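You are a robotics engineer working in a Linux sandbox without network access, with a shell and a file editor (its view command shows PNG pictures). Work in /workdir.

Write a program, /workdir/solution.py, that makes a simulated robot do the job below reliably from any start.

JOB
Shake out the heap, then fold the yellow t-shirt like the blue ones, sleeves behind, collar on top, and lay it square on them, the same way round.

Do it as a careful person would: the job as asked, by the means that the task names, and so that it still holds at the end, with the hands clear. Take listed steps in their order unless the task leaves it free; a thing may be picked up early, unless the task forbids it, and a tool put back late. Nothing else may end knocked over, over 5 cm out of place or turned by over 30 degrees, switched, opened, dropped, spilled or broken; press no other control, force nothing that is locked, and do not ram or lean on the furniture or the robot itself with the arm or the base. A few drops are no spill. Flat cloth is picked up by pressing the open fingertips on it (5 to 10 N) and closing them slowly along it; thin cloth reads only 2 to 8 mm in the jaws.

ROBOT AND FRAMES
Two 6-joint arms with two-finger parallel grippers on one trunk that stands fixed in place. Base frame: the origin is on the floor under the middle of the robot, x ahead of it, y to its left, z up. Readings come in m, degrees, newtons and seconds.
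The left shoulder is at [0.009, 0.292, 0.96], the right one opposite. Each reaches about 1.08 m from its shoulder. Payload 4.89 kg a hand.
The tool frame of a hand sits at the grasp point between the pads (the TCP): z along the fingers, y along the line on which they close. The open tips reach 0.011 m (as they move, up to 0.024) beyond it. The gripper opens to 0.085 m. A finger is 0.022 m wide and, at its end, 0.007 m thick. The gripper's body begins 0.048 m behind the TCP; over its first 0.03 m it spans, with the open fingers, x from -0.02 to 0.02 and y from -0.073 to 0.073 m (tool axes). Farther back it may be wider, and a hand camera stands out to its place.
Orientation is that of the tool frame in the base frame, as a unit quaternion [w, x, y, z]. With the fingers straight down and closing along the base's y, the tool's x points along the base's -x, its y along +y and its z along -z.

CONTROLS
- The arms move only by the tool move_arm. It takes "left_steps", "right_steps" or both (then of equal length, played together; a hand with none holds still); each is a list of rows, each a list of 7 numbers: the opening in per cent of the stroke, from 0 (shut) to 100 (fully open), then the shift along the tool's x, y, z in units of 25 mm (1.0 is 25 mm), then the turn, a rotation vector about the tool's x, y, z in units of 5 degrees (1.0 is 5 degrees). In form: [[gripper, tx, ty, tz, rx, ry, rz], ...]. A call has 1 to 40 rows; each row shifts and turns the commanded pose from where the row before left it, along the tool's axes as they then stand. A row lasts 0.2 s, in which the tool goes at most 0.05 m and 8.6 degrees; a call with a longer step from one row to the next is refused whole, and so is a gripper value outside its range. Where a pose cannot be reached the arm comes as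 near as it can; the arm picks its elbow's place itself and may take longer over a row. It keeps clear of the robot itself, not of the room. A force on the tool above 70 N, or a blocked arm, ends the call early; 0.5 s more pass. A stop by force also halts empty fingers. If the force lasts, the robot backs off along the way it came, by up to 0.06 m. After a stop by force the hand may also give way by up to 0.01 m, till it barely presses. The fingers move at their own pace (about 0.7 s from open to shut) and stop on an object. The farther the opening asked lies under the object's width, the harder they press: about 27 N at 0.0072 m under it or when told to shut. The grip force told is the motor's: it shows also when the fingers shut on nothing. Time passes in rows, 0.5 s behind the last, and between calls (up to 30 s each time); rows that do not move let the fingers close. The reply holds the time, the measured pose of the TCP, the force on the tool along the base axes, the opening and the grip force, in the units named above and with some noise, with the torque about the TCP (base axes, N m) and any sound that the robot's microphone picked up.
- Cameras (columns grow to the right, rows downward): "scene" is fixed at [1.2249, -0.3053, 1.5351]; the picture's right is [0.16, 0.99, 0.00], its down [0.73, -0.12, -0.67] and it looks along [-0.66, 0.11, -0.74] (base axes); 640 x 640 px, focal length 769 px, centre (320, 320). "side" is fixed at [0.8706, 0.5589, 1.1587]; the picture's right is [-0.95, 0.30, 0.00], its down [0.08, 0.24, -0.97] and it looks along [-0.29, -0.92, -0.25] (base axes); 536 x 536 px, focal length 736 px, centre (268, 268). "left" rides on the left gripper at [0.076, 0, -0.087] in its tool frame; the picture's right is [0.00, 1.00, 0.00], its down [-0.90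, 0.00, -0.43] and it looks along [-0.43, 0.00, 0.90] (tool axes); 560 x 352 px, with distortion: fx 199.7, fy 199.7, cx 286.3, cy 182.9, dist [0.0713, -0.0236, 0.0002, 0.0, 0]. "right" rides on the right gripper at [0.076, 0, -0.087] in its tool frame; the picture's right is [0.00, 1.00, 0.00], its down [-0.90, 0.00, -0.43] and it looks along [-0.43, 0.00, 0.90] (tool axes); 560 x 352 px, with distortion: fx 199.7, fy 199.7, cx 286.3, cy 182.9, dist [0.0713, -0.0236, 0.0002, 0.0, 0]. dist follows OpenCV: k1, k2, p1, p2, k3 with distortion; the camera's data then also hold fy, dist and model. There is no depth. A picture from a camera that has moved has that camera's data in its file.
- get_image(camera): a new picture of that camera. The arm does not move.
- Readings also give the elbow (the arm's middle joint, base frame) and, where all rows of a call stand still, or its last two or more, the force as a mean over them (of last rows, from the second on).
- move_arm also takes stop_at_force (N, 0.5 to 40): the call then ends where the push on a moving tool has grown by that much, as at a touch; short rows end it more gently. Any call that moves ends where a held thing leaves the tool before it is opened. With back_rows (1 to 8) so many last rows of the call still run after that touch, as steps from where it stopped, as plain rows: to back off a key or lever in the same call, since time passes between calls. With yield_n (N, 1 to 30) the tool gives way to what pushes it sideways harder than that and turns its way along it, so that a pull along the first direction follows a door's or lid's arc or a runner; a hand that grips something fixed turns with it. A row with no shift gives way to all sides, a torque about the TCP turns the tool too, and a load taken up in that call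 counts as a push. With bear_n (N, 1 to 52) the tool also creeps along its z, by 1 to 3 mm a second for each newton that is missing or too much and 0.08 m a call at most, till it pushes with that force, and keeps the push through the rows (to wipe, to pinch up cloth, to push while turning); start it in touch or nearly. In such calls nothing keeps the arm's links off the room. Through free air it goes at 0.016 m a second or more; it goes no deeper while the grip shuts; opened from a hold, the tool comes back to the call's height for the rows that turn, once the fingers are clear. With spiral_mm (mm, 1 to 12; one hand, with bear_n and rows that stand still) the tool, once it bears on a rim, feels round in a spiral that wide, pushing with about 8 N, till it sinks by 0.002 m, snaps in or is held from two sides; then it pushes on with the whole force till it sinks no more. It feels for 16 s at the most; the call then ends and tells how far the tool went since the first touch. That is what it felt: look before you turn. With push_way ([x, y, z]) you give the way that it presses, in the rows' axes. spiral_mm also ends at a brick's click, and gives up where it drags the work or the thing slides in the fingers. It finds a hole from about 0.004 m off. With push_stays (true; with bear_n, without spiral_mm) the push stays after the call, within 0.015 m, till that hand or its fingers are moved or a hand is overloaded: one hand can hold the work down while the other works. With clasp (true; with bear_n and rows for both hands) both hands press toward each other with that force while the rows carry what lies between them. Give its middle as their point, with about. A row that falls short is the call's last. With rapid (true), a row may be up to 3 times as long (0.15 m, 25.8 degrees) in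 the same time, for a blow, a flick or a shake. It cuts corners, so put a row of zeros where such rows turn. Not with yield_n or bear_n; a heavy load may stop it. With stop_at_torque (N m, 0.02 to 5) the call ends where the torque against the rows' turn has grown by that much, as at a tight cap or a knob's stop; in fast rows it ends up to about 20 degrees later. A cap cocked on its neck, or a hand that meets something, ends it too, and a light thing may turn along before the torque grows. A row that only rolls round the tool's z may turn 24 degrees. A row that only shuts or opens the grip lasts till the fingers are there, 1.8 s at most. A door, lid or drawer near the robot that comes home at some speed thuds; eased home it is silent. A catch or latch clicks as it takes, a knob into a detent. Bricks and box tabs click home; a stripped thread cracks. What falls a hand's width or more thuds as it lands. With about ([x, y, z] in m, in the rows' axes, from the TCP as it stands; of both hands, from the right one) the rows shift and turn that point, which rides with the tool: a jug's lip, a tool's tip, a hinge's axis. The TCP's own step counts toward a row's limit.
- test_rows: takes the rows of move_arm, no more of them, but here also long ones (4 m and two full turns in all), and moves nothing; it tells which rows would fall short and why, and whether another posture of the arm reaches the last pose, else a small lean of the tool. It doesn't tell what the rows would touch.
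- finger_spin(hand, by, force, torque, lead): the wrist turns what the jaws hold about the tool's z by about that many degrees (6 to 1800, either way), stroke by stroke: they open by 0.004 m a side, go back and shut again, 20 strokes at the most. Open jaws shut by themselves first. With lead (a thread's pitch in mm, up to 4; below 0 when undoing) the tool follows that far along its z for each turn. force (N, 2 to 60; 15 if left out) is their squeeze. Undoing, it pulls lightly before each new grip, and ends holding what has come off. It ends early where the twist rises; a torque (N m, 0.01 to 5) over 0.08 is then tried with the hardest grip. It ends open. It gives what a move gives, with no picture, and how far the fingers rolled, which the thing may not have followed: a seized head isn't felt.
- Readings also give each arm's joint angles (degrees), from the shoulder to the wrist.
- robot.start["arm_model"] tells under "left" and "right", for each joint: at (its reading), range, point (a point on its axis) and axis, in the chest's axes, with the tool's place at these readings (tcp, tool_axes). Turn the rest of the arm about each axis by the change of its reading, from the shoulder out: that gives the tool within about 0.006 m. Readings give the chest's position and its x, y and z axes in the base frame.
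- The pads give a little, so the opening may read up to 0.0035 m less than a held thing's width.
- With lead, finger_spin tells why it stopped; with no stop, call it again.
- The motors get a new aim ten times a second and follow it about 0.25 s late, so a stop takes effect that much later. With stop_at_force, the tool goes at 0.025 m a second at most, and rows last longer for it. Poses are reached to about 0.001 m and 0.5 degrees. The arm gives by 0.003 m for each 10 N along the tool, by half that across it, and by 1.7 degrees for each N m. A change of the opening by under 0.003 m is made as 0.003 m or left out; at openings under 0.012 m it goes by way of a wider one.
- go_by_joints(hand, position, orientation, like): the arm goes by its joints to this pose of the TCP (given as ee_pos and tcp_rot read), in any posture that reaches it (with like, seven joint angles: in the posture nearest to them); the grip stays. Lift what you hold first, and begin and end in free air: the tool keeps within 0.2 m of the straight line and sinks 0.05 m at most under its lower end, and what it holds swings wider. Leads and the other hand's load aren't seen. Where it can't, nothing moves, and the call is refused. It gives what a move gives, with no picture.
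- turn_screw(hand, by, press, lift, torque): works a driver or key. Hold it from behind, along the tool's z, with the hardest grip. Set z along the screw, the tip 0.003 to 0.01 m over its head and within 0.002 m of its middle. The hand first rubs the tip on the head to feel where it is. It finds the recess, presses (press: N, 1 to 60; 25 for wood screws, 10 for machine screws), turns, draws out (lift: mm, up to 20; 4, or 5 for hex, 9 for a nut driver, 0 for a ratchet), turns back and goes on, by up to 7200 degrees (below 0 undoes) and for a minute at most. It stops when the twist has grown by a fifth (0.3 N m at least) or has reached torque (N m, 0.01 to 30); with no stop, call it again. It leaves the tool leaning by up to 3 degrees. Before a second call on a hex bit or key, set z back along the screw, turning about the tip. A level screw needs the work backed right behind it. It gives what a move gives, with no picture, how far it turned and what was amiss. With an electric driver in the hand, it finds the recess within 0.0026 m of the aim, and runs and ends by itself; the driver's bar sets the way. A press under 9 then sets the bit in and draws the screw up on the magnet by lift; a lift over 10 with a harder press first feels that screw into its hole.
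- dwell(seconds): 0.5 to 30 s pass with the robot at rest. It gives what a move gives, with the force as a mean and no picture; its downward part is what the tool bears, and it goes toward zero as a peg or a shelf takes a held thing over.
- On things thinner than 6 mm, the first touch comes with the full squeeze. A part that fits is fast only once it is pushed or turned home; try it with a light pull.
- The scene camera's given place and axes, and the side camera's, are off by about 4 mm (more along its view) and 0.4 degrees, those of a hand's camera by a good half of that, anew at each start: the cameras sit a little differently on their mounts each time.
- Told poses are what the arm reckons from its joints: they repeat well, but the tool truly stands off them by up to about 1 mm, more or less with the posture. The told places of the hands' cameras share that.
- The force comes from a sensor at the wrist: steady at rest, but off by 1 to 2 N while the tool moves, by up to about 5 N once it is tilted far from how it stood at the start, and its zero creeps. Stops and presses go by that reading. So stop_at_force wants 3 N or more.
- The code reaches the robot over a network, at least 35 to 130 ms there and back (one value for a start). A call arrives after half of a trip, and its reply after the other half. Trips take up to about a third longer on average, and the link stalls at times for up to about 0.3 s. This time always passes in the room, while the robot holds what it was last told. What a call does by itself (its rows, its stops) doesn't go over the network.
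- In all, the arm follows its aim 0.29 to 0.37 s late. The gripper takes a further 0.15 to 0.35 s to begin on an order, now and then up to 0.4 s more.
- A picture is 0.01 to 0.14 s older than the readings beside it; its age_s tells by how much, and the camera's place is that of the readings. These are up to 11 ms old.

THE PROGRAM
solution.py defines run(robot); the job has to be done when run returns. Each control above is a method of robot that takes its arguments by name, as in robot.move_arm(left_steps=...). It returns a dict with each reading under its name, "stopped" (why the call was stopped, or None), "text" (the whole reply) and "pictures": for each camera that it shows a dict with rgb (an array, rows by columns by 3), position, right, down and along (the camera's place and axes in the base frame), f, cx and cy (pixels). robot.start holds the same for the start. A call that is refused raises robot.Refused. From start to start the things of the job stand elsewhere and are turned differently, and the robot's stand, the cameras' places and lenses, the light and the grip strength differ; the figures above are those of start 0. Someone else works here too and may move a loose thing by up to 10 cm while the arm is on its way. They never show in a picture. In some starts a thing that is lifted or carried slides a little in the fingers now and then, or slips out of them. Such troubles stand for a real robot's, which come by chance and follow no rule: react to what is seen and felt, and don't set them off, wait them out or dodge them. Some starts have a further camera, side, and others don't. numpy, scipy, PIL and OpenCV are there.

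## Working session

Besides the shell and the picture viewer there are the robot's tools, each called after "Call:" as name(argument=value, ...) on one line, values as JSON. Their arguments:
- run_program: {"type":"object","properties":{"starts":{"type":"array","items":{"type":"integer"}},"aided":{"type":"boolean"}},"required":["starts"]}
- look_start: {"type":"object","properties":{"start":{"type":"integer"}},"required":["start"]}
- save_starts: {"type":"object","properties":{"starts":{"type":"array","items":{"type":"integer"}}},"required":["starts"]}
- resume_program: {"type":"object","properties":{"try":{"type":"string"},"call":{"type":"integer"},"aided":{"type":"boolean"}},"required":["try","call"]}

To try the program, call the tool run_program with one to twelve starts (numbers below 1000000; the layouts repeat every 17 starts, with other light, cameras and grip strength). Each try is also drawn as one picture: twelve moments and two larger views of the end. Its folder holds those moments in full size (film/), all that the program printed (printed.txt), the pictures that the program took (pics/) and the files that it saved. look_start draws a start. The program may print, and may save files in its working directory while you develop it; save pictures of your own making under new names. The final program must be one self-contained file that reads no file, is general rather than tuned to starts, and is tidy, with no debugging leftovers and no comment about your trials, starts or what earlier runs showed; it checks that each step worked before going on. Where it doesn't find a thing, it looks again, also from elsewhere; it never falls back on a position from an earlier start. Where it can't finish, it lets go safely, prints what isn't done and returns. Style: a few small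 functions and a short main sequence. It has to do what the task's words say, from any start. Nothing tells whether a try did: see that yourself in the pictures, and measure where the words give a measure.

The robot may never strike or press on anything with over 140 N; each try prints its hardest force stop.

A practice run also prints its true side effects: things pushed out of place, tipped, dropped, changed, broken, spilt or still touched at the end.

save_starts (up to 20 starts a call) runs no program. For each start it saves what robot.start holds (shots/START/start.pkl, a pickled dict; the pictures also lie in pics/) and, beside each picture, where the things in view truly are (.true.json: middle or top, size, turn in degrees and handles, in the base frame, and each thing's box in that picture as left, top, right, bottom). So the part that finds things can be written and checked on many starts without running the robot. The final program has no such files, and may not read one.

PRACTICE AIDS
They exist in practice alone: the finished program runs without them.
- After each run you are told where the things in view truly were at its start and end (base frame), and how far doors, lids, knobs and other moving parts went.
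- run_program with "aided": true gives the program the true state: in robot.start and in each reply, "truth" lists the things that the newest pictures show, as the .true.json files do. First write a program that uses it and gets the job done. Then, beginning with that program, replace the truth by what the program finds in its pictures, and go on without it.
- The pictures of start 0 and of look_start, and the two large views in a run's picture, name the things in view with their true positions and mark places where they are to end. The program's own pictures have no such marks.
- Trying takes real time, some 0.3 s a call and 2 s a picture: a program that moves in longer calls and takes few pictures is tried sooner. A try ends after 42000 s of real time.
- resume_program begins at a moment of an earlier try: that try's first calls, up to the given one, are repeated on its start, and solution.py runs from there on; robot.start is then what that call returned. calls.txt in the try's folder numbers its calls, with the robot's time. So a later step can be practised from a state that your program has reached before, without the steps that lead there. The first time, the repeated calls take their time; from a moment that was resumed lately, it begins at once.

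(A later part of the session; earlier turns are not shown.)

```bash
cd /workdir; ls; ls dev | head -100; wc -l solution.py dev/final.py dev/final_030.py; cat dev/mkfinal.sh; cat dev/exp5.py
```

```text
dev
pics
runs
shots
solution.py
start0
build.sh
core.py
devlog.py
ends.py
endviews.py
evalheap.py
evalhem.py
evalpile.py
exp1.py
exp2.py
exp3.py
exp4.py
exp5.py
fin
fin_028
fin_030
final.py
final_028.py
final_030.py
flaps.py
flaps2.py
flats.py
flatstats.py
fresh.py
heaps.py
job.py
kin.py
lg.sh
lib0.py
lint.py
mkfinal.sh
mock.py
mock2.py
mockall.py
old_core10.py
old_core5.py
old_core8.py
old_core9.py
old_job1.py
old_job10.py
old_job11.py
old_job12.py
old_job2.py
old_job3.py
old_job4.py
old_job5.py
old_job6.py
old_job7.py
old_job8.py
old_job9.py
old_skills1.py
old_skills10.py
old_skills12.py
old_skills3.py
old_skills4.py
old_skills5.py
old_skills6.py
old_skills7.py
old_skills8.py
old_skills9.py
old_vision10.py
old_vision4.py
old_vision5.py
old_vision6.py
old_vision8.py
old_vision9.py
packets.py
raw.py
reach.py
reach2.py
reach3.py
ref_dev.py
replay.py
same.py
seq.py
sheet.py
shoulders.py
sizes.py
skills.py
sleeves.py
t1.py
t2.py
t3.py
t4.py
t5.py
tops.py
util.py
variants.py
views.py
vision.py
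  1129 solution.py
  1071 dev/final.py
  1066 dev/final_030.py
  3266 total
cd /workdir/dev; cat fin/a.py fin/b.py fin/c.py fin/d.py > final.py; cp final.py ../solution.py


# ---------------------------------------------------------------- DEV experiment
def show(r, tag):
    if "clock" in r and tag != "pic":
        print(tag, r["clock"], r.get("stopped") or "", *(f"{h[0]} {np.round(r[h+'_ee_pos'],3)} w{r[h+'_width']}" for h in HANDS))
    for t in r.get("truth", []):
        if "yellow" in t["name"] and tag == "pic": print("    truth", t.get("own_corners"), t.get("neck")); break

class Spy:
    def __init__(self, robot): self.r, self.start, self.Refused, self.watch = robot, robot.start, robot.Refused, False
    def get_image(self, **k):
        r = self.r.get_image(**k); show(r, "pic"); return r
    def move_arm(self, **k):
        r = self.r.move_arm(**k)
        if self.watch or r["stopped"]: show(r, f"move {len(k.get('left_steps', k.get('right_steps')))}")
        if self.watch: self.get_image(camera="scene"); self.get_image(camera="right")
        return r

_side_ends, _turn_over = side_ends, turn_over
def side_ends(picture, origin, way, out):
    r = _side_ends(picture, origin, way, out); print("  side_ends", origin, out, r); return r
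def turn_over(arms, shirt, *a):
    print("turn_over", *a); _turn_over(arms, shirt, *a)

def run(robot):
    np.set_printoptions(precision=3, suppress=True)
    spy = Spy(robot); arms = Arms(spy); show(robot.start, "start")
    arms.blocks["wall"] = (np.array([1.37, 0]), AHEAD, np.array([0.5, 2]), TABLE + 0.18)
    arms.blocks["pile"] = (np.array([0.513, 0.24]), toward(20), np.array([0.106, 0.089]), TABLE + 0.058)
    if robot.start["clock"] > 150:
        for h in HANDS: arms.pose[h]["grip"] = 0.0
        way, collar = np.array([1.0, 0.0]), arms.between()
        grips = {h: arms.at(h)[:2] - collar for h in HANDS}
        limit = farthest(arms, collar[1], {h: arms.pose[h]["yaw"] for h in HANDS}) - 0.035
        hem, turn, slack = np.array([limit - 0.01, collar[1]]), np.array([0.34, collar[1]]), 0.21
        print("limit", limit, arms.pose)
        def rolling(point, least):
            return collar_over(grips, point, max(least, np.interp((point - turn) @ way, (0, slack - 0.01), (slack, ROLL))))
        for to_go, height in ((0.17, ROLL), (0.1, 0.095), (0.04, 0.09)):
            if to_go < 0.15: arms.move(rolling(hem - to_go * way, height))
            hem, lead = lower_half(arms, way, hem)
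            print("hem", hem, lead)
            grips.update({h: grips[h] + side * 0.4 * lead * way for h, side in zip(HANDS, (LEFT, RIGHT))})
        end = hem - (0.008 + max(0, hem[0] - limit - 0.015)) * way
        arms.move(collar_over(grips, end - 0.01 * way, ROLL), collar_over(grips, end, 0.018))
        release(arms, HANDS, way, wipe=0.02 - max(0, end[0] - limit), opening=0.022)
        place, pile = end - 0.07 * way, dict(middle=np.array([0.513, 0.24]))
    else:
        place, pile = np.array([0.5, 0.55]), find_pile(arms, np.array([0.513, 0.24]))
        fold_sides(arms, place, pile, 0.312)
        slide_ahead(arms, place)
        place = fold_top(arms, place)
    pile = find_pile(arms, pile["middle"])
    spy.watch = True
    pile = stack(arms, place, pile)
    spy.watch = False
    report(arms, pile)
```

```bash
cd /workdir/dev; cat final.py
```

```text
"""Shake out the yellow t-shirt, fold it like the blue ones and lay it on them.

The shirt is shaken out by two corners and trailed out on its face, collar toward the robot, in a lane beside the
pile. Its sides are turned onto its back, its upper half is rolled over the lower, and the packet is trailed onto
the pile. Every step begins with a look from a hand's camera, which also checks the step before it.

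Lengths are in metres, angles in degrees, and places in the base frame.
"""
import contextlib
import itertools
import re

import cv2
import numpy as np
from scipy.spatial.transform import Rotation

HANDS = ("left", "right")
UP = np.array([0.0, 0.0, 1.0])
AHEAD = np.array([1.0, 0.0])
TABLE = 0.739  # height of the table top


class Trouble(Exception):
    """A step did not work out."""


class Missed(Trouble):
    """The cloth was not caught, or not kept; it is worth another look and another try."""


# ---------------------------------------------------------------------------------------------------- geometry

def unit(v):
    return v / np.maximum(np.linalg.norm(v, axis=-1, keepdims=True), 1e-9)


def heading(v):
    return np.degrees(np.arctan2(v[1], v[0]))


def toward(degrees):
    return np.stack([np.cos(np.radians(degrees)), np.sin(np.radians(degrees))], -1)


def left_of(v):
    return np.array([-v[1], v[0]])


def frame(way):
    """The columns of this matrix point along way and to its left."""
    return np.c_[way, left_of(way)]


def wrap(degrees):
    return (degrees + 180) % 360 - 180


def flat(xy):
    return np.append(xy, 0)


def above(xy, height):
    return np.array([xy[0], xy[1], TABLE + height])


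# ---------------------------------------------------------------------------------------------------- the arms

SHOULDER = {"left": np.array([0.06, 0.42, 0.96]), "right": np.array([0.06, -0.42, 0.96])}
PARK = {"left": (0.45, 0.80, 1.10), "right": (0.45, -0.35, 1.10)}
STROKE = 0.085  # widest opening of the jaws
TIP = 0.024  # from the TCP to the ends of the shut fingers
DOWN = np.diag([-1.0, 1.0, -1.0])  # the tool's axes with the fingers straight down
HAND_BALLS = np.array([(0, 0, -0.19, 0.048), (0, 0, -0.145, 0.047), (0, 0, -0.1, 0.042), (0, 0.038, -0.055, 0.024),
                       (0, -0.038, -0.055, 0.024), (0, 0, -0.02, 0.018), (0.081, 0, -0.098, 0.026)])
ROOM = np.full((28, 28), 0.02)  # gaps between the two arms' balls: 2 of the shoulder, 7 of the upper arm, hand last
ROOM[:9, :-7] = ROOM[:-7, :9] = 0.014
ROOM[8] = ROOM[:, 8] = 0.03
ROOM[:2, -7:] = ROOM[-7:, :2] = 0.04
LEANS = np.array([(a, b) for a in range(-60, 61, 6) for b in range(-60, 61, 6) if np.hypot(a, b) <= 60], float)
NO_LEANS = LEANS[:0]


def tool_axes(yaw, lean):
    """Fingers down, turned by yaw, with their tips swung by lean (degrees toward x and y)."""
    yaw, lean = np.atleast_1d(yaw), np.atleast_2d(lean)
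    turn = Rotation.from_rotvec(yaw[:, None] * UP, degrees=True)
    swing = Rotation.from_rotvec(np.c_[lean[:, 1], -lean[:, 0], 0 * lean[:, 0]], degrees=True)
    return (swing * turn).as_matrix() @ DOWN


def yaw_and_lean(axes):
    z = axes[:, 2]
    lean = unit(z[:2]) * np.degrees(np.arccos(np.clip(-z[2], -1, 1)))
    return heading(-(tool_axes(0.0, lean)[0] @ DOWN).T @ axes[:, 0]), lean


def arm_shape(hand, tip, yaw, lean):
    """Balls (x, y, z, radius) that enclose the arm in each given posture, and how far each is from the arm's limits."""
    upper_arm, forearm, offset = 0.425, 0.392, 0.134
    axes = tool_axes(yaw, lean)
    side, base, z = (1 if hand == "left" else -1), SHOULDER[hand], axes[:, :, 2]
    tcp = tip - TIP * z
    wrist = tcp - 0.242 * z
    radius = np.linalg.norm((wrist - base)[:, :2], axis=1)
    swing = heading((wrist - base).T) + side * np.degrees(np.arcsin(np.minimum(1, offset / radius)))
    inward = side * np.cross(np.c_[toward(swing), 0 * swing], UP)
    ahead = unit(side * np.cross(inward, z))
    knuckle = wrist - 0.1 * ahead
    fore = knuckle - offset * inward
    span = np.linalg.norm(fore - base, axis=1, keepdims=True)
    way = (fore - base) / span
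    along = np.minimum((span ** 2 + upper_arm ** 2 - forearm ** 2) / (2 * span), upper_arm)
    elbow = base + along * way + np.sqrt(upper_arm ** 2 - along ** 2) * side * np.cross(inward, way)
    links = [(base + 0.07 * inward, base + 0.15 * inward, 2, 0.065),
             (base + 0.138 * inward, elbow + 0.138 * inward, 7, 0.06),
             (elbow, fore, 6, 0.05), (fore, knuckle, 3, 0.05), (1.4 * knuckle - 0.4 * wrist, wrist, 3, 0.05)]
    balls = [np.c_[a + t * (b - a), 0 * swing + size] for a, b, count, size in links for t in np.linspace(0, 1, count)]
    balls += [np.c_[tcp + axes @ ball[:3], 0 * swing + ball[3]] for ball in HAND_BALLS]
    roll = heading([-(axes[:, :, k] * ahead).sum(1) for k in (0, 1)])
    roll = yaw - swing + wrap(roll - yaw + swing)
    return np.stack(balls, 1), np.minimum.reduce([0.811 - span[:, 0], radius - 0.28, (170 - np.abs(roll)) / 500])


def clearance(balls, blocks):
    """How far the balls stay from the table and from blocks (middle, direction, half sizes, top)."""
    gap = balls[..., 2] - TABLE
    for middle, along, half, top in blocks.values():
        outside = np.maximum(np.abs((balls[..., :2] - middle) @ frame(along)) - half, 0)
        gap = np.minimum(gap, np.hypot(np.linalg.norm(outside, axis=-1), np.maximum(balls[..., 2] - top, 0)))
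    return (gap - balls[..., 3]).min(-1) - 0.004


def best_postures(options, blocks):
    """The cheapest pair of postures that the arms reach clear of each other, and by how much even that one misses.

    options[hand] holds arrays of equal length under at, yaw, lean and cost, and under end if the hand is to slide on.
    """
    balls, miss = {}, {}
    for hand, option in options.items():
        shapes = [arm_shape(hand, option[key], option["yaw"], option["lean"]) for key in ("at", "end") if key in option]
        slack = np.min([np.minimum(to_limit, clearance(shape, blocks)) for shape, to_limit in shapes], 0)
        balls[hand], miss[hand] = shapes[0][0], np.maximum(0, -slack)
    misses = miss["left"][:, None] + miss["right"]
    costs = options["left"]["cost"][:, None] + options["right"]["cost"] + 1e8 * misses
    best = (np.inf,)
    for chunk in np.split(np.argsort(costs, axis=None)[:4000], [1, 30, 200, 600, 1200, 2000, 3000]):
        if len(chunk) == 0 or costs.flat[chunk[0]] >= best[0]:
            break
        i, j = np.unravel_index(chunk, costs.shape)
        a, b = balls["left"][i][:, :, None], balls["right"][j][:, None]
        apart = np.linalg.norm(a[..., :3] - b[..., :3], axis=-1)
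        overlap = np.maximum(0, ROOM + a[..., 3] + b[..., 3] - apart).max((1, 2))
        best = min(best, *zip(costs[i, j] + 1e8 * overlap, misses[i, j] + overlap, i, j))
    return {h: {key: options[h][key][k] for key in ("at", "yaw", "lean")} for h, k in zip(HANDS, best[2:])}, best[1]


def lean_options(pose, others=NO_LEANS):
    """The pose as it is, and with each of the other leans."""
    leans = np.vstack([pose["lean"], others])
    return dict(at=np.tile(pose["at"], (len(leans), 1)), yaw=np.full(len(leans), pose["yaw"]), lean=leans,
                cost=((leans - pose["lean"]) ** 2).sum(1))


def with_reachable_leans(poses, free, blocks):
    """The poses, with the hands named in free leaned as little off their wish as reach and clearance allow."""
    for others in (NO_LEANS, LEANS):
        options = {h: lean_options(poses[h], others if h in free else NO_LEANS) for h in HANDS}
        found, miss = best_postures(options, blocks)
        if not miss:
            break
    if miss > 0.012:
        raise Trouble("the arms have no room for this move")
    return {hand: dict(poses[hand], lean=found[hand]["lean"]) for hand in HANDS}


def blend(a, b, t):
    return {h: {key: a[h][key] + t * (b[h][key] - a[h][key]) for key in a[h]} for h in HANDS}


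def tcp_pose(pose):
    axes = tool_axes(pose["yaw"], pose["lean"])[0]
    return pose["at"] - TIP * axes[:, 2], axes


def row_between(a, b):
    """The row of move_arm that leads from pose a to pose b."""
    (p, r), (q, s) = tcp_pose(a), tcp_pose(b)
    turn = Rotation.from_matrix(r.T @ s).as_rotvec(degrees=True)
    return [float(v) for v in (np.clip(100 * b["grip"] / STROKE, 0, 100), *(r.T @ (q - p) / 0.025), *(turn / 5))]


def rows_needed(a, b, step, turn):
    rows = np.array([row_between(a[h], b[h]) for h in HANDS])
    shifts, turns = np.linalg.norm(rows[:, 1:4], axis=1) * 0.025, np.linalg.norm(rows[:, 4:], axis=1) * 5
    return max(1, int(np.ceil(max(shifts.max() / step, turns.max() / turn))))


def bridge(a, b, scale):
    """The poses after each of the fewest rows that lead from a to b."""
    count = rows_needed(a, b, scale * 0.049, scale * 8.4)
    return [blend(a, b, k / count) for k in range(1, count + 1)]


class Arms:
    """Both arms. A pose holds at (the fingertips' place), yaw, lean and grip (the opening)."""

    def __init__(self, robot):
        self.robot, self.reply = robot, robot.start
        self.blocks = {}  # what stands on or at the table, by name
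        self.picked = {}  # the pose in which each hand last took cloth
        self.doubted = np.zeros(2)  # where the shirt lay when it last seemed to have been moved
        self.pose = {h: dict(self.measured(h), grip=min(STROKE, robot.start[h + "_width"])) for h in HANDS}

    def measured(self, hand):
        axes = Rotation.from_quat(np.roll(self.reply[hand + "_tcp_rot"], -1)).as_matrix()
        yaw, lean = yaw_and_lean(axes)
        return dict(at=self.reply[hand + "_ee_pos"] + TIP * axes[:, 2], yaw=yaw, lean=lean)

    def at(self, hand):
        return self.pose[hand]["at"].copy()

    def between(self):
        return (self.at("left") + self.at("right"))[:2] / 2

    def span(self):
        return np.linalg.norm(self.at("left") - self.at("right"))

    def force(self, hand):
        return np.array(self.reply[hand + "_ft_force"])

    def holds(self, hand):
        return self.pose[hand]["grip"] == 0 and 0.0008 < self.reply[hand + "_width"] < 0.03

    def picture(self, hand):
        return dict(self.robot.get_image(camera=hand)["pictures"][hand], opening=self.reply[hand + "_width"])

    def choose(self, options):
        """The best of the options for the hands named there, and its miss; the other hand counts as parked."""
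        parked = {h: lean_options(dict(at=PARK[h], yaw=0.0, lean=np.zeros(2))) for h in HANDS}
        for hand, option in options.items():
            outward = heading((option["at"] - SHOULDER[hand]).T) + (10 if hand == "left" else -10)
            option["yaw"] = outward + wrap(option["yaw"] - outward)
        return best_postures({**parked, **options}, self.blocks)

    def plan(self, stops, scale):
        """The poses of both hands after each row."""
        path = [self.pose]
        for stop in stops:
            start, free = path[-1], [h for h in HANDS if h in stop and not stop.get("rigid")]
            goal = {h: dict(start[h], **{k: np.array(v, float) for k, v in stop.get(h, {}).items()}) for h in HANDS}
            goal = with_reachable_leans(goal, free, self.blocks)
            if not stop.get("ramp"):
                start = {h: dict(start[h], grip=goal[h]["grip"]) for h in HANDS}
            count = max(stop.get("rows", 1), rows_needed(start, goal, scale * stop.get("step", 0.046), scale * 7.8))
            for k in range(1, count + 1):
                path += bridge(path[-1], with_reachable_leans(blend(start, goal, k / count), free, self.blocks), scale)
        return path

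    def catch_up(self, hand, pressed):
        """Go on from the measured pose where the hand is off its aim; gives how far off it is."""
        wanted, seen = self.pose[hand], self.measured(hand)
        miss, turn = np.linalg.norm(seen["at"] - wanted["at"]), wrap(seen["yaw"] - wanted["yaw"])
        if miss > 0.002 or pressed:
            self.pose[hand] = dict(wanted, at=seen["at"] - 0.0003 * self.force(hand) * pressed)
        if abs(turn) + np.linalg.norm(seen["lean"] - wanted["lean"]) > 2:
            self.pose[hand] = dict(self.pose[hand], yaw=wanted["yaw"] + turn, lean=seen["lean"])
        return miss

    def follow(self, path, hands, options):
        """Go along the path in one call; gives how far off its end the hands are, and why the call stopped."""
        rows = {h + "_steps": [row_between(a[h], b[h]) for a, b in zip(path, path[1:])] for h in hands}
        self.reply, self.pose = self.robot.move_arm(**rows, **options), dict(path[-1])
        return max(self.catch_up(hand, "bear_n" in options) for hand in hands), self.reply["stopped"] or ""

    def move(self, *stops, **options):
        """Go through the stops, with these options of move_arm, and check on the way that nothing held is lost.

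        A stop gives what changes for each hand, and perhaps rows (the least number), step (the longest shift in a
        row), ramp (the grip changes row by row) or rigid (the leans must be kept).
        """
        scale = 3 if options.get("rapid") else 1
        path = self.plan(stops, scale)
        hands = [h for h in HANDS if any(h in stop for stop in stops)]
        shut = [h for h in hands if self.pose[h]["grip"] == path[-1][h]["grip"] == 0]
        holding = shut if all(map(self.holds, shut)) else []
        most = 6 if "stop_at_force" in options else 12 if any(map(self.holds, HANDS)) else 40
        size = int(np.ceil((len(path) - 1) / np.ceil((len(path) - 1) / most)))
        while len(path) > 1:
            miss, stopped = self.follow(path[:size + 1], hands, options)
            slid = re.search(r"row (\d+).*left the tool", stopped)
            if not all(map(self.holds, holding)):
                raise Missed("the cloth slipped out of the fingers")
            if stopped and "stop_at_force" in options:
                return
            if slid:  # a layer has slid out, but the fingers still have cloth or are still gathering it
                path = [self.pose, *bridge(self.pose, path[int(slid[1])], scale), *path[int(slid[1]) + 1:]]
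            elif stopped or miss > 0.025:
                raise Trouble(stopped or "an arm fell short of its goal")
            else:
                path = path[size:]


# ---------------------------------------------------------------------------------------------------- seeing

PILE_HEIGHT = 0.042
BODY_WIDTH = 0.315  # of the flat shirt
CELL = 0.002  # pictures are laid on a grid of such cells over the table
CORNER = np.array([0.1, -0.7])
GRID = CORNER + CELL * np.moveaxis(np.mgrid[:500, :1050], 0, -1).astype(np.float32)


def cell_of(xy):
    index = np.rint((np.asarray(xy) - CORNER) / CELL).astype(int)
    return np.clip(index[..., 0], 0, GRID.shape[0] - 1), np.clip(index[..., 1], 0, GRID.shape[1] - 1)


def area(mask):
    return mask.sum() * CELL ** 2


def morph(mask, operation, radius):
    size = 2 * int(round(radius / CELL)) + 1
    disc = cv2.getStructuringElement(cv2.MORPH_ELLIPSE, (size, size))
    return cv2.morphologyEx(mask.astype(np.uint8), operation, disc) > 0
< truncated lines 325-802 >
...shake it and trail it down toward the robot."""
    shirt = see_shirt(arms, place, height=0.008) if side else see_heap(arms, place)
    pair, lane = corners_to_lift(arms, shirt, pile, side), lane_beside(pile)
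    pinch(arms, dict(shirt, heaped=True), dict(zip(HANDS, map(corner_spot, pair))))
    hang = abreast(0.6, lane, 0.44, min(CUFF_SPAN, arms.span() + (0 if side else 0.1)), **UPRIGHT)
    for hand, corner, to_other in zip(HANDS, pair, (-90, 90)):
        hang[hand]["yaw"] = np.clip(arms.pose[hand]["yaw"] + wrap(to_other - heading(corner["inward"])), -90, 110)
    arms.move({h: dict(at=arms.at(h) + (0.25 * (0.6 - arms.at(h)[0]), 0, 0.28)) for h in HANDS}, hang)
    span = stretch(arms, CUFF_SPAN) if area(shirt["mask"]) < SPREAD else arms.span()
    high, low = (dict(abreast(0.6, lane, height, span), rigid=True) for height in (0.44, 0.33))
    arms.move(low, low, high, high, low, low, high, high, rapid=True)
    arms.move(abreast(0.67, lane, 0.31, span, **UPRIGHT), abreast(0.365, lane, 0.025, span, **UPRIGHT))
    release(arms, HANDS, opening=0.045)
    return np.array([0.48, lane])


def lay_out(arms, shirt, hem, lane):
    """Lift the shirt by the corners of its hem till it hangs free and trail it out flat, away from the robot."""
    ends = hem["corners"]
    pinch(arms, shirt, {hand: dict(edge_spot(end + 0.015 * unit(other - end), hem["along"], play=50), yaw=yaw)
                        for hand, end, other, yaw in zip(HANDS, ends, ends[::-1], (-90, -100))})
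    span, yaws = arms.span(), {h: arms.pose[h]["yaw"] + wrap(90 - heading(ends[0] - ends[1])) for h in HANDS}
    limits = {turn: min(0.79, farthest(arms, lane, dict(yaws, right=yaws["right"] + turn)))
              for turn in (0, -10, -20, -30, 10)}
    turn = max(limits, key=lambda turn: limits[turn] - 0.0012 * abs(turn))
    limit, yaws["right"] = limits[turn], yaws["right"] + turn
    end = min(0.755, limit - 0.01)
    hang = {h: dict(p, yaw=yaws[h]) for h, p in abreast(max(0.27, end - 0.44), lane, 0.47, span, **UPRIGHT).items()}
    arms.move(abreast(max(0.4, arms.between()[0] - 0.08), lane, 0.25, span, **UPRIGHT), hang)
    arms.move(shifted(arms, (0, 0), -0.05, rows=2), abreast(end - 0.06, lane, 0.035, span, **UPRIGHT))
    arms.move(dict(abreast(end, lane, 0.009, span, **UPRIGHT), step=0.03))
    release(arms, HANDS, AHEAD, wipe=min(0.02, limit - end - 0.008))
    return np.array([end - 0.2, lane])


def side_to_lift(shirt, hem, lane, sides):
    """None for a heap, the side across from the hem if the shirt lies on its face, and else the next of the sides."""
    if area(shirt["mask"]) < HEAPED and abs(shirt["middle"][1] - lane) > 0.1:
        return None
    return "near" if hem and not shirt["prints"] else next(sides)


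def spread(arms, place, pile):
    """Shake the shirt out till its hem shows, and lay it flat on its face; gives its place and width."""
    lane, lay_outs_left, sides = lane_beside(pile), 0, itertools.cycle(("near", "left", "right", "left"))
    for _ in range(9):
        shirt = see_shirt(arms, place)
        hem, place = find_hem(shirt), shirt["middle"]
        if hem and lies_flat(shirt, hem) and (shoulders_match(shirt, hem) or not lay_outs_left):
            return place, hem["width"]
        try:
            if hem and lay_outs_left:
                place, lay_outs_left = lay_out(arms, shirt, hem, lane), lay_outs_left - 1
            else:
                place, lay_outs_left = shake_out(arms, place, pile, side_to_lift(shirt, hem, lane, sides)), 2
        except Missed:
            let_go(arms)
    raise Trouble("the shirt would not lie flat")


# ---------------------------------------------------------------------------------------------------- folding

LEFT, RIGHT = 1, -1
HEM_MARK, SLEEVE_MARK, TOP_MARK = 0.022, 0.3, 0.38  # distances from the hem at which the sides are taken
SLEEVE_TUCK = {RIGHT: 0.0, LEFT: 0.01}  # how far inside the pile's width the sides are folded
HEM_TUCK = {RIGHT: 0.024, LEFT: 0.048}  # more at the hem, so that it ends hidden and one corner holds the other
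HEM_HEIGHT = {RIGHT: 0.013, LEFT: 0.022}  # at which its corners are let go
NEAREST = 0.34  # nearer than this, both hands abreast meet the robot
ROLL = 0.055  # height at which the collar is drawn over the shirt
DRAWN_BY_LIFT = ((0.01, 0.036, 0.069, 0.11, 0.21), (0.04, 0.1, 0.15, 0.2, 0.3))  # hem's travel, and collar's lift


def fold_in(arms, place, pile, side, mark, guide):
    """Turn in this side's edge at mark from the hem, if the shirt is wider there than the pile.

    It is measured from a straight side edge: guide holds how far that runs, and how far left of the middle it lies.
    """
    shirt = see_shirt(arms, place)
    mask = shirt["mask"]
    corner, along = side_edge(mask, guide["left"] * left_of(AHEAD), np.linspace(0.04, guide["length"], 7))
    out, hem = -side * left_of(along), corner + guide["left"] * left_of(along)
    hem += (0.1 - extent(mask, hem + 0.1 * along, -along)) * along
    cells = GRID[mask] - hem
    root = hem + max(mark, cells[np.argmax(cells @ (out - along))] @ along + 0.02) * along
    reach, line = extent(mask, root, out), pile["width"] / 2
    if reach < line + (0.012 if mark == HEM_MARK else 0.02):
        return
    while beside(pile, root + reach * out) < 0.046 and reach > line + 0.05:
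        reach -= CELL
    at_hem = mark == HEM_MARK
    tuck, height, arch = (HEM_TUCK[side], HEM_HEIGHT[side], 0.4) if at_hem else (SLEEVE_TUCK[side], 0.02, 0.58)
    line -= tuck
    target = min(2 * line - reach, 0.4 * reach + 0.6 * line - 0.054)
    turn_over(arms, shirt, root + reach * out, hem + mark * along + target * out, -out, height, arch)


def fold_sides(arms, place, pile, width):
    """Turn each sleeve onto the back, then the hem's corner on its side, then whatever still stands out."""
    left_seam, right_fold = dict(length=0.2, left=width / 2), dict(length=0.34, left=-pile["width"] / 2)
    for side, guide in ((RIGHT, left_seam), (LEFT, right_fold)):
        retried(fold_in, arms, place, pile, side, SLEEVE_MARK, left_seam)
        for mark in (HEM_MARK, TOP_MARK, SLEEVE_MARK, HEM_MARK):
            retried(fold_in, arms, place, pile, side, mark, guide)


def slide_ahead(arms, place):
    """If the collar lies too near the robot for both hands, draw the shirt ahead under the left hand's fingertips."""
    band = band_of(see_shirt(arms, place)["mask"])
    way = band["along"]
    short = NEAREST + 0.035 - (band["middle"] - band["length"] / 2 * way)[0]
    if short > 0.04:
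        spot = dict(at=band["middle"] + (band["length"] / 2 - 0.05) * way, way=left_of(way), slide=0, play=0, tilt=0,
                    height=0, opening=STROKE)
        start = hover(arms, dict(left=spot), 0.08)["left"]["at"]
        arms.move(dict(left=dict(at=start), step=0.03, rigid=True))
        arms.move(dict(left={}, rows=5, rigid=True),
                  dict(left=dict(at=start + flat(short * way)), step=0.015, rigid=True), bear_n=4)
        arms.move(dict(left=dict(at=arms.at("left") + 0.08 * UP), rigid=True))


def take_end(arms, shirt, band, bite, aside, height):
    """Pinch the near end of the band with both hands, to either side of its middle; gives that middle."""
    mask, way = shirt["mask"], band["along"]
    near_end = band["middle"] - (band["length"] / 2 - 0.04) * way
    middle, _, widths = middle_line(mask, near_end, way, (0, 0.02, 0.04, 0.06))
    aside = np.clip(widths.min() / 2 - 0.016, 0.058, aside)
    lines = [middle + side * aside * left_of(way) for side in (LEFT, RIGHT)]
    reach = [extent(mask, line, -way) for line in lines]
    pinch(arms, shirt, {h: dict(edge_spot(line - max(reach) * way, way, bite + np.ptp(reach), height, 40, 6), yaw=yaw)
                        for h, line, yaw in zip(HANDS, lines, (-90, 90))})
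    return arms.between() + (middle - arms.between()) @ left_of(way) * left_of(way)


def side_ends(picture, origin, way, out):
    """Where the edge that faces out ends at the hem and at the fold; None for an end that is not in view."""
    mask, _, seen = shirt_in(picture, 0.007)
    u, v = ((GRID[mask] - origin) @ np.c_[way, out]).T
    u, v = (values[(np.abs(u) < 0.3) & (np.abs(v - 0.09) < 0.05)] for values in (u, v))
    if area(u > 0) < 0.0002:
        return None, None
    rim, ends = u[v > v.max() - 0.04], []
    for sign in (1, -1):
        edge = v[sign * u > np.max(sign * rim) - 0.04].max()
        ends.append(origin + sign * np.max(sign * u[v > edge - 0.025]) * way + edge * out)
    corner, fold = ends
    return corner, fold if all(seen[cell_of(fold - 0.01 * way - inside * out)] for inside in (0, 0.025)) else None


def lower_half(arms, way, expected):
    """The middle of the hem, and how far the fold's right end leads its left, seen from the hands on the collar.

    While the hanging top hides a corner, the hem counts as lying where it is expected.
    """
    corners, folds = zip(*(side_ends(arms.picture(hand), arms.between(), way, side * left_of(way))
                           for hand, side in zip(HANDS, (LEFT, RIGHT))))
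    if any(corner is None for corner in corners) or abs((corners[1] - corners[0]) @ way) > 0.04:
        return expected, 0
    lead = 0 if any(fold is None for fold in folds) else (folds[1] - folds[0]) @ way
    return np.mean(corners, 0), np.clip(lead, -0.015, 0.015)


def collar_over(grips, point, height):
    """A stop that holds the collar's middle over the point; grips are the hands' places on it."""
    return dict({h: dict(at=above(point + grip, height), **UPRIGHT) for h, grip in grips.items()}, step=0.03)


def fold_top(arms, place):
    """Draw the hem within reach and roll the upper half over the lower, low so that the sleeves stay in."""
    shirt = see_shirt(arms, place)
    band = band_of(shirt["mask"])
    if band["length"] < 0.39 or np.abs(band["widths"] - 0.172).max() > 0.04:
        raise Trouble("the sides are not folded in evenly")
    way, hem = band["along"], band["middle"] + band["length"] / 2 * band["along"]
    collar = take_end(arms, shirt, band, 0.04, 0.07, 0.003)
    grips = {h: arms.at(h)[:2] - collar for h in HANDS}

    limit = farthest(arms, hem[1], {h: arms.pose[h]["yaw"] for h in HANDS}) - 0.035
    excess = max(0, hem[0] - limit + 0.01)
    pull = np.clip(collar[0] - NEAREST, 0, excess)
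    turn, slack, hem = collar - pull * way, max(excess - pull, 0.04), hem - excess * way

    def rolling(point, least):
        return collar_over(grips, point, max(least, np.interp((point - turn) @ way, (0, slack - 0.01), (slack, ROLL))))

    lifts = (0.04, np.interp(excess - pull, *DRAWN_BY_LIFT), slack)
    arms.move(*(collar_over(grips, turn, lift) for lift in lifts), rolling(turn + 0.03 * way, ROLL))
    for to_go, height in ((0.17, ROLL), (0.1, 0.095), (0.04, 0.09)):
        arms.move(rolling(hem - to_go * way, height))
        hem, lead = lower_half(arms, way, hem)
        grips.update({h: grips[h] + side * 0.4 * lead * way for h, side in zip(HANDS, (LEFT, RIGHT))})

    end = hem - (0.008 + max(0, hem[0] - limit - 0.015)) * way
    arms.move(collar_over(grips, end - 0.01 * way, ROLL), collar_over(grips, end, 0.018))
    release(arms, HANDS, way, wipe=0.02 - max(0, end[0] - limit), opening=0.022)
    return end - 0.07 * way


# ---------------------------------------------------------------------------------------------------- stacking

NEAT = 0.025  # how far the folded shirt's edges and size may be off the pile's


def over_pile(pile, grips, ahead, height, **rest):
    """A stop that holds the packet's fold square over the pile, this far from its middle toward its collar."""
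    return dict({h: dict(at=above(pile["middle"] + frame(pile["along"]) @ (at + (ahead, 0)), PILE_HEIGHT + height),
                         yaw=yaw + heading(pile["along"]), **UPRIGHT) for h, (at, yaw) in grips.items()}, **rest)


def stack(arms, place, pile):
    """Lift the packet by its fold and trail it onto the pile, from the pile's collar to its fold; gives the pile."""
    shirt = see_shirt(arms, place, 0.45, 0.012)
    band = band_of(shirt["mask"])
    if not shirt["prints"] or band["length"] > 0.28 or band["width"] > 0.24:
        raise Trouble("the top is not folded over as it should be")
    way, half, hang = band["along"], band["length"] / 2, band["length"] - 0.025
    take_end(arms, shirt, band, 0.034, 0.064, 0.006)
    fold = band["middle"] + (arms.between() - band["middle"]) @ way * way
    grips = {h: ((arms.at(h)[:2] - fold) @ frame(way), arms.pose[h]["yaw"] - heading(way)) for h in HANDS}

    arms.move(shifted(arms, 0.08 * way, 0.14), shifted(arms, 0.1 * way, hang + 0.08),
              over_pile(pile, grips, half + 0.05, hang + 0.035))
    now = pile_in([arms.picture(hand) for hand in HANDS])
    if now and np.linalg.norm(now["middle"] - pile["middle"]) > 0.025:
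        pile = dict(now, along=np.sign(now["along"] @ pile["along"]) * now["along"])
        arms.move(over_pile(pile, grips, half + 0.05, hang + 0.035))

    end = 0.037 - half
    trail = ((half + 0.05, hang - 0.015), (half - 0.04, hang - 0.025), (end + 0.03, 0.05))
    arms.move(*(over_pile(pile, grips, ahead, height, step=0.03) for ahead, height in trail),
              over_pile(pile, grips, end, 0.018, step=0.02))
    release(arms, HANDS, -pile["along"], wipe=0.015, opening=0.03)
    return pile


def report(arms, pile):
    """Look at the shirt on the pile and say whether it lies as it should."""
    pictures = look(arms, pile["middle"], right=above(pile["middle"] - (0.03, 0), 0.42))
    shirt = footprint(pictures, PILE_HEIGHT + 0.016)
    if not shirt or not shirt["prints"]:
        raise Trouble("the shirt does not lie face up on the pile")
    box = box_of(shirt["mask"], pile["along"])
    shift = np.abs((box["middle"] - pile["middle"]) @ frame(pile["along"]))
    misfit = np.abs([box["length"] - pile["length"], box["width"] - pile["width"]])
    edges, size = np.max(shift + misfit / 2), misfit.max()
    print("Done:" if max(edges, size) <= NEAT else "Not done neatly:", "the shirt lies folded on the pile,",
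          f"its edges within {100 * edges:.1f} cm and its size within {100 * size:.1f} cm of the pile's.")


# ---------------------------------------------------------------------------------------------------- the job

def do_job(arms, pile, place):
    place, width = spread(arms, place, pile)
    fold_sides(arms, place, pile, width)
    slide_ahead(arms, place)
    place = retried(fold_top, arms, place)
    pile = retried(stack, arms, place, find_pile(arms, pile["middle"]))
    report(arms, pile)


def run(robot):
    arms, pile = Arms(robot), None
    for _ in range(2):
        try:
            pile, place = (pile, np.array([MIDDLE[0], lane_beside(pile)])) if pile else survey(arms)
            do_job(arms, pile, place)
            return
        except (Trouble, robot.Refused) as trouble:
            print(f"A step failed: {trouble}.")
            let_go(arms)
    print("Not done: the yellow shirt does not lie folded on the blue ones.")
```

Call:
resume_program(try="030_start849094", call=103, aided=true)

```text
start 849094: the program ran to its end; ended at 212 s after 46 calls; force stops 0; side effects: none; picture: runs/031_start849094/film.png
truly, at the start (base frame, m): small yellow t-shirt middle [0.717, 0.096, 0.772], its own corners (two of the hem, then the upper outer ends) [[0.643, 0.066, 0.741], [0.709, 0.097, 0.741], [0.795, 0.018, 0.741], [0.64, 0.151, 0.741]], the middle of its top edge [0.804, 0.101, 0.745], 20% lying open; folded blue t-shirt middle [0.518, 0.242, 0.771], turned -70.0 degrees; folded blue t-shirt middle [0.521, 0.236, 0.75], turned -73.0 degrees
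truly, at the end (base frame, m): small yellow t-shirt middle [0.504, 0.228, 0.794], its own corners (two of the hem, then the upper outer ends) [[0.612, 0.276, 0.796], [0.639, 0.195, 0.792], [0.553, 0.268, 0.79], [0.384, 0.286, 0.79]], the middle of its top edge [0.592, 0.278, 0.795], 30% lying open; folded blue t-shirt middle [0.518, 0.242, 0.771], turned -70.0 degrees; folded blue t-shirt middle [0.521, 0.236, 0.75], turned -73.0 degrees
49], [0.447, 0.548, 0.749], [0.363, 0.627, 0.764]] [0.571, 0.549, 0.754]
move 6 193.0  l [0.403 0.61  0.769] w0.0041 r [0.396 0.482 0.772] w0.0067
    truth [[0.562, 0.529, 0.754], [0.561, 0.525, 0.748], [0.45, 0.545, 0.749], [0.403, 0.624, 0.763]] [0.573, 0.544, 0.754]
    truth [[0.562, 0.529, 0.754], [0.561, 0.525, 0.748], [0.45, 0.545, 0.749], [0.403, 0.624, 0.763]] [0.573, 0.544, 0.754]
move 8 195.6  l [0.505 0.605 1.046] w0.0041 r [0.49  0.472 1.045] w0.0065
    truth [[0.51, 0.549, 0.842], [0.499, 0.506, 0.837], [0.495, 0.562, 0.938], [0.504, 0.619, 1.041]] [0.538, 0.565, 0.868]
    truth [[0.513, 0.548, 0.842], [0.502, 0.506, 0.837], [0.496, 0.562, 0.938], [0.504, 0.619, 1.041]] [0.542, 0.565, 0.869]
move 7 198.7  l [0.644 0.354 1.038] w0.0036 r [0.678 0.233 1.038] w0.0065
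    truth [[0.677, 0.307, 0.832], [0.704, 0.233, 0.829], [0.663, 0.311, 0.896], [0.638, 0.366, 1.033]] [0.704, 0.325, 0.862]
    truth [[0.677, 0.307, 0.831], [0.704, 0.233, 0.829], [0.663, 0.311, 0.896], [0.638, 0.366, 1.032]] [0.705, 0.325, 0.862]
    truth [[0.677, 0.307, 0.832], [0.704, 0.233, 0.829], [0.663, 0.311, 0.896], [0.638, 0.366, 1.032]] [0.705, 0.325, 0.862]
    truth [[0.677, 0.306, 0.832], [0.704, 0.233, 0.829], [0.663, 0.311, 0.896], [0.638, 0.366, 1.032]] [0.704, 0.325, 0.862]
move 8 202.8  l [0.525 0.31  0.937] w0.0036 r [0.559 0.195 0.937] w0.0065
    truth [[0.637, 0.283, 0.794], [0.659, 0.207, 0.772], [0.577, 0.279, 0.799], [0.52, 0.323, 0.931]] [0.621, 0.291, 0.793]
    truth [[0.637, 0.283, 0.794], [0.659, 0.207, 0.772], [0.577, 0.279, 0.799], [0.52, 0.323, 0.931]] [0.621, 0.291, 0.793]
move 7 205.0  l [0.423 0.275 0.823] w0.0036 r [0.458 0.159 0.823] w0.0065
    truth [[0.613, 0.275, 0.796], [0.639, 0.196, 0.793], [0.553, 0.268, 0.791], [0.418, 0.288, 0.817]] [0.594, 0.277, 0.795]
    truth [[0.613, 0.275, 0.796], [0.639, 0.196, 0.793], [0.553, 0.268, 0.791], [0.418, 0.288, 0.817]] [0.594, 0.277, 0.795]
move 7 207.2  l [0.394 0.265 0.882] w0.0295 r [0.429 0.149 0.881] w0.0305
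    truth [[0.612, 0.276, 0.796], [0.639, 0.195, 0.792], [0.553, 0.268, 0.79], [0.384, 0.285, 0.79]] [0.592, 0.278, 0.795]
    truth [[0.612, 0.276, 0.796], [0.639, 0.195, 0.792], [0.553, 0.268, 0.79], [0.384, 0.286, 0.789]] [0.592, 0.278, 0.795]
    truth [[0.612, 0.276, 0.796], [0.639, 0.195, 0.792], [0.553, 0.268, 0.79], [0.384, 0.286, 0.79]] [0.592, 0.278, 0.795]
Not done neatly: the shirt lies folded on the pile, its edges within 1.9 cm and its size within 3.8 cm of the pile's.
```

Call:
resume_program(try="030_start803959", call=49, aided=true)

```text
start 803959: the program ran to its end; ended at 228 s after 102 calls; force stops 0; side effects: none; picture: runs/032_start803959/film.png
truly, at the start (base frame, m): small yellow t-shirt middle [0.717, 0.096, 0.772], its own corners (two of the hem, then the upper outer ends) [[0.643, 0.066, 0.741], [0.709, 0.097, 0.741], [0.795, 0.018, 0.741], [0.64, 0.151, 0.741]], the middle of its top edge [0.804, 0.101, 0.745], 20% lying open; folded blue t-shirt middle [0.518, 0.242, 0.771], turned -70.0 degrees; folded blue t-shirt middle [0.521, 0.236, 0.75], turned -73.0 degrees
truly, at the end (base frame, m): small yellow t-shirt middle [0.52, 0.242, 0.797], its own corners (two of the hem, then the upper outer ends) [[0.591, 0.293, 0.8], [0.641, 0.235, 0.788], [0.523, 0.262, 0.807], [0.527, 0.258, 0.788]], the middle of its top edge [0.618, 0.277, 0.788], 25% lying open; folded blue t-shirt middle [0.518, 0.242, 0.771], turned -70.0 degrees; folded blue t-shirt middle [0.521, 0.236, 0.75], turned -73.0 degrees
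 [[0.601, 0.555, 0.751], [0.603, 0.545, 0.746], [0.501, 0.555, 0.761], [0.522, 0.55, 0.748]] [0.625, 0.554, 0.742]
move 6 210.4  l [0.439 0.582 0.771] w0.0079 r [0.468 0.464 0.771] w0.0073
    truth [[0.601, 0.562, 0.751], [0.604, 0.55, 0.746], [0.502, 0.554, 0.762], [0.522, 0.551, 0.748]] [0.624, 0.562, 0.742]
    truth [[0.601, 0.562, 0.751], [0.604, 0.55, 0.746], [0.502, 0.554, 0.762], [0.522, 0.551, 0.748]] [0.624, 0.562, 0.742]
move 7 212.8  l [0.541 0.604 1.041] w0.0073 r [0.562 0.477 1.035] w0.0063
    truth [[0.521, 0.565, 0.836], [0.531, 0.532, 0.83], [0.551, 0.567, 0.942], [0.536, 0.554, 0.92]] [0.58, 0.534, 0.833]
    truth [[0.52, 0.564, 0.836], [0.523, 0.531, 0.832], [0.551, 0.567, 0.942], [0.535, 0.554, 0.92]] [0.575, 0.532, 0.833]
move 6 215.8  l [0.644 0.356 1.033] w0.0073 r [0.682 0.245 1.029] w0.0063
    truth [[0.642, 0.32, 0.825], [0.662, 0.253, 0.808], [0.671, 0.32, 0.916], [0.65, 0.307, 0.909]] [0.705, 0.31, 0.818]
    truth [[0.642, 0.32, 0.825], [0.662, 0.252, 0.809], [0.671, 0.32, 0.916], [0.65, 0.307, 0.909]] [0.705, 0.31, 0.818]
    truth [[0.642, 0.32, 0.825], [0.661, 0.252, 0.809], [0.671, 0.32, 0.916], [0.65, 0.307, 0.909]] [0.705, 0.31, 0.818]
    truth [[0.641, 0.32, 0.825], [0.66, 0.252, 0.809], [0.671, 0.32, 0.916], [0.65, 0.307, 0.909]] [0.704, 0.309, 0.818]
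move 8 219.9  l [0.524 0.308 0.934] w0.0073 r [0.571 0.201 0.933] w0.0059
    truth [[0.625, 0.304, 0.782], [0.655, 0.243, 0.759], [0.581, 0.282, 0.83], [0.565, 0.271, 0.814]] [0.655, 0.29, 0.76]
    truth [[0.625, 0.304, 0.782], [0.655, 0.243, 0.759], [0.581, 0.282, 0.83], [0.565, 0.271, 0.814]] [0.655, 0.29, 0.76]
move 7 222.2  l [0.426 0.271 0.824] w0.0073 r [0.474 0.164 0.824] w0.0059
    truth [[0.595, 0.293, 0.8], [0.642, 0.235, 0.788], [0.526, 0.263, 0.807], [0.529, 0.258, 0.788]] [0.622, 0.277, 0.788]
    truth [[0.595, 0.293, 0.8], [0.642, 0.235, 0.788], [0.526, 0.263, 0.807], [0.529, 0.258, 0.788]] [0.622, 0.277, 0.788]
move 7 224.5  l [0.399 0.26  0.884] w0.0304 r [0.445 0.154 0.883] w0.03
    truth [[0.591, 0.293, 0.8], [0.641, 0.235, 0.788], [0.523, 0.262, 0.807], [0.527, 0.258, 0.788]] [0.618, 0.277, 0.788]
    truth [[0.591, 0.293, 0.8], [0.641, 0.235, 0.788], [0.523, 0.262, 0.807], [0.527, 0.258, 0.788]] [0.618, 0.277, 0.788]
    truth [[0.591, 0.293, 0.8], [0.641, 0.235, 0.788], [0.523, 0.262, 0.807], [0.527, 0.258, 0.788]] [0.618, 0.277, 0.788]
Done: the shirt lies folded on the pile, its edges within 1.0 cm and its size within 0.5 cm of the pile's.
```

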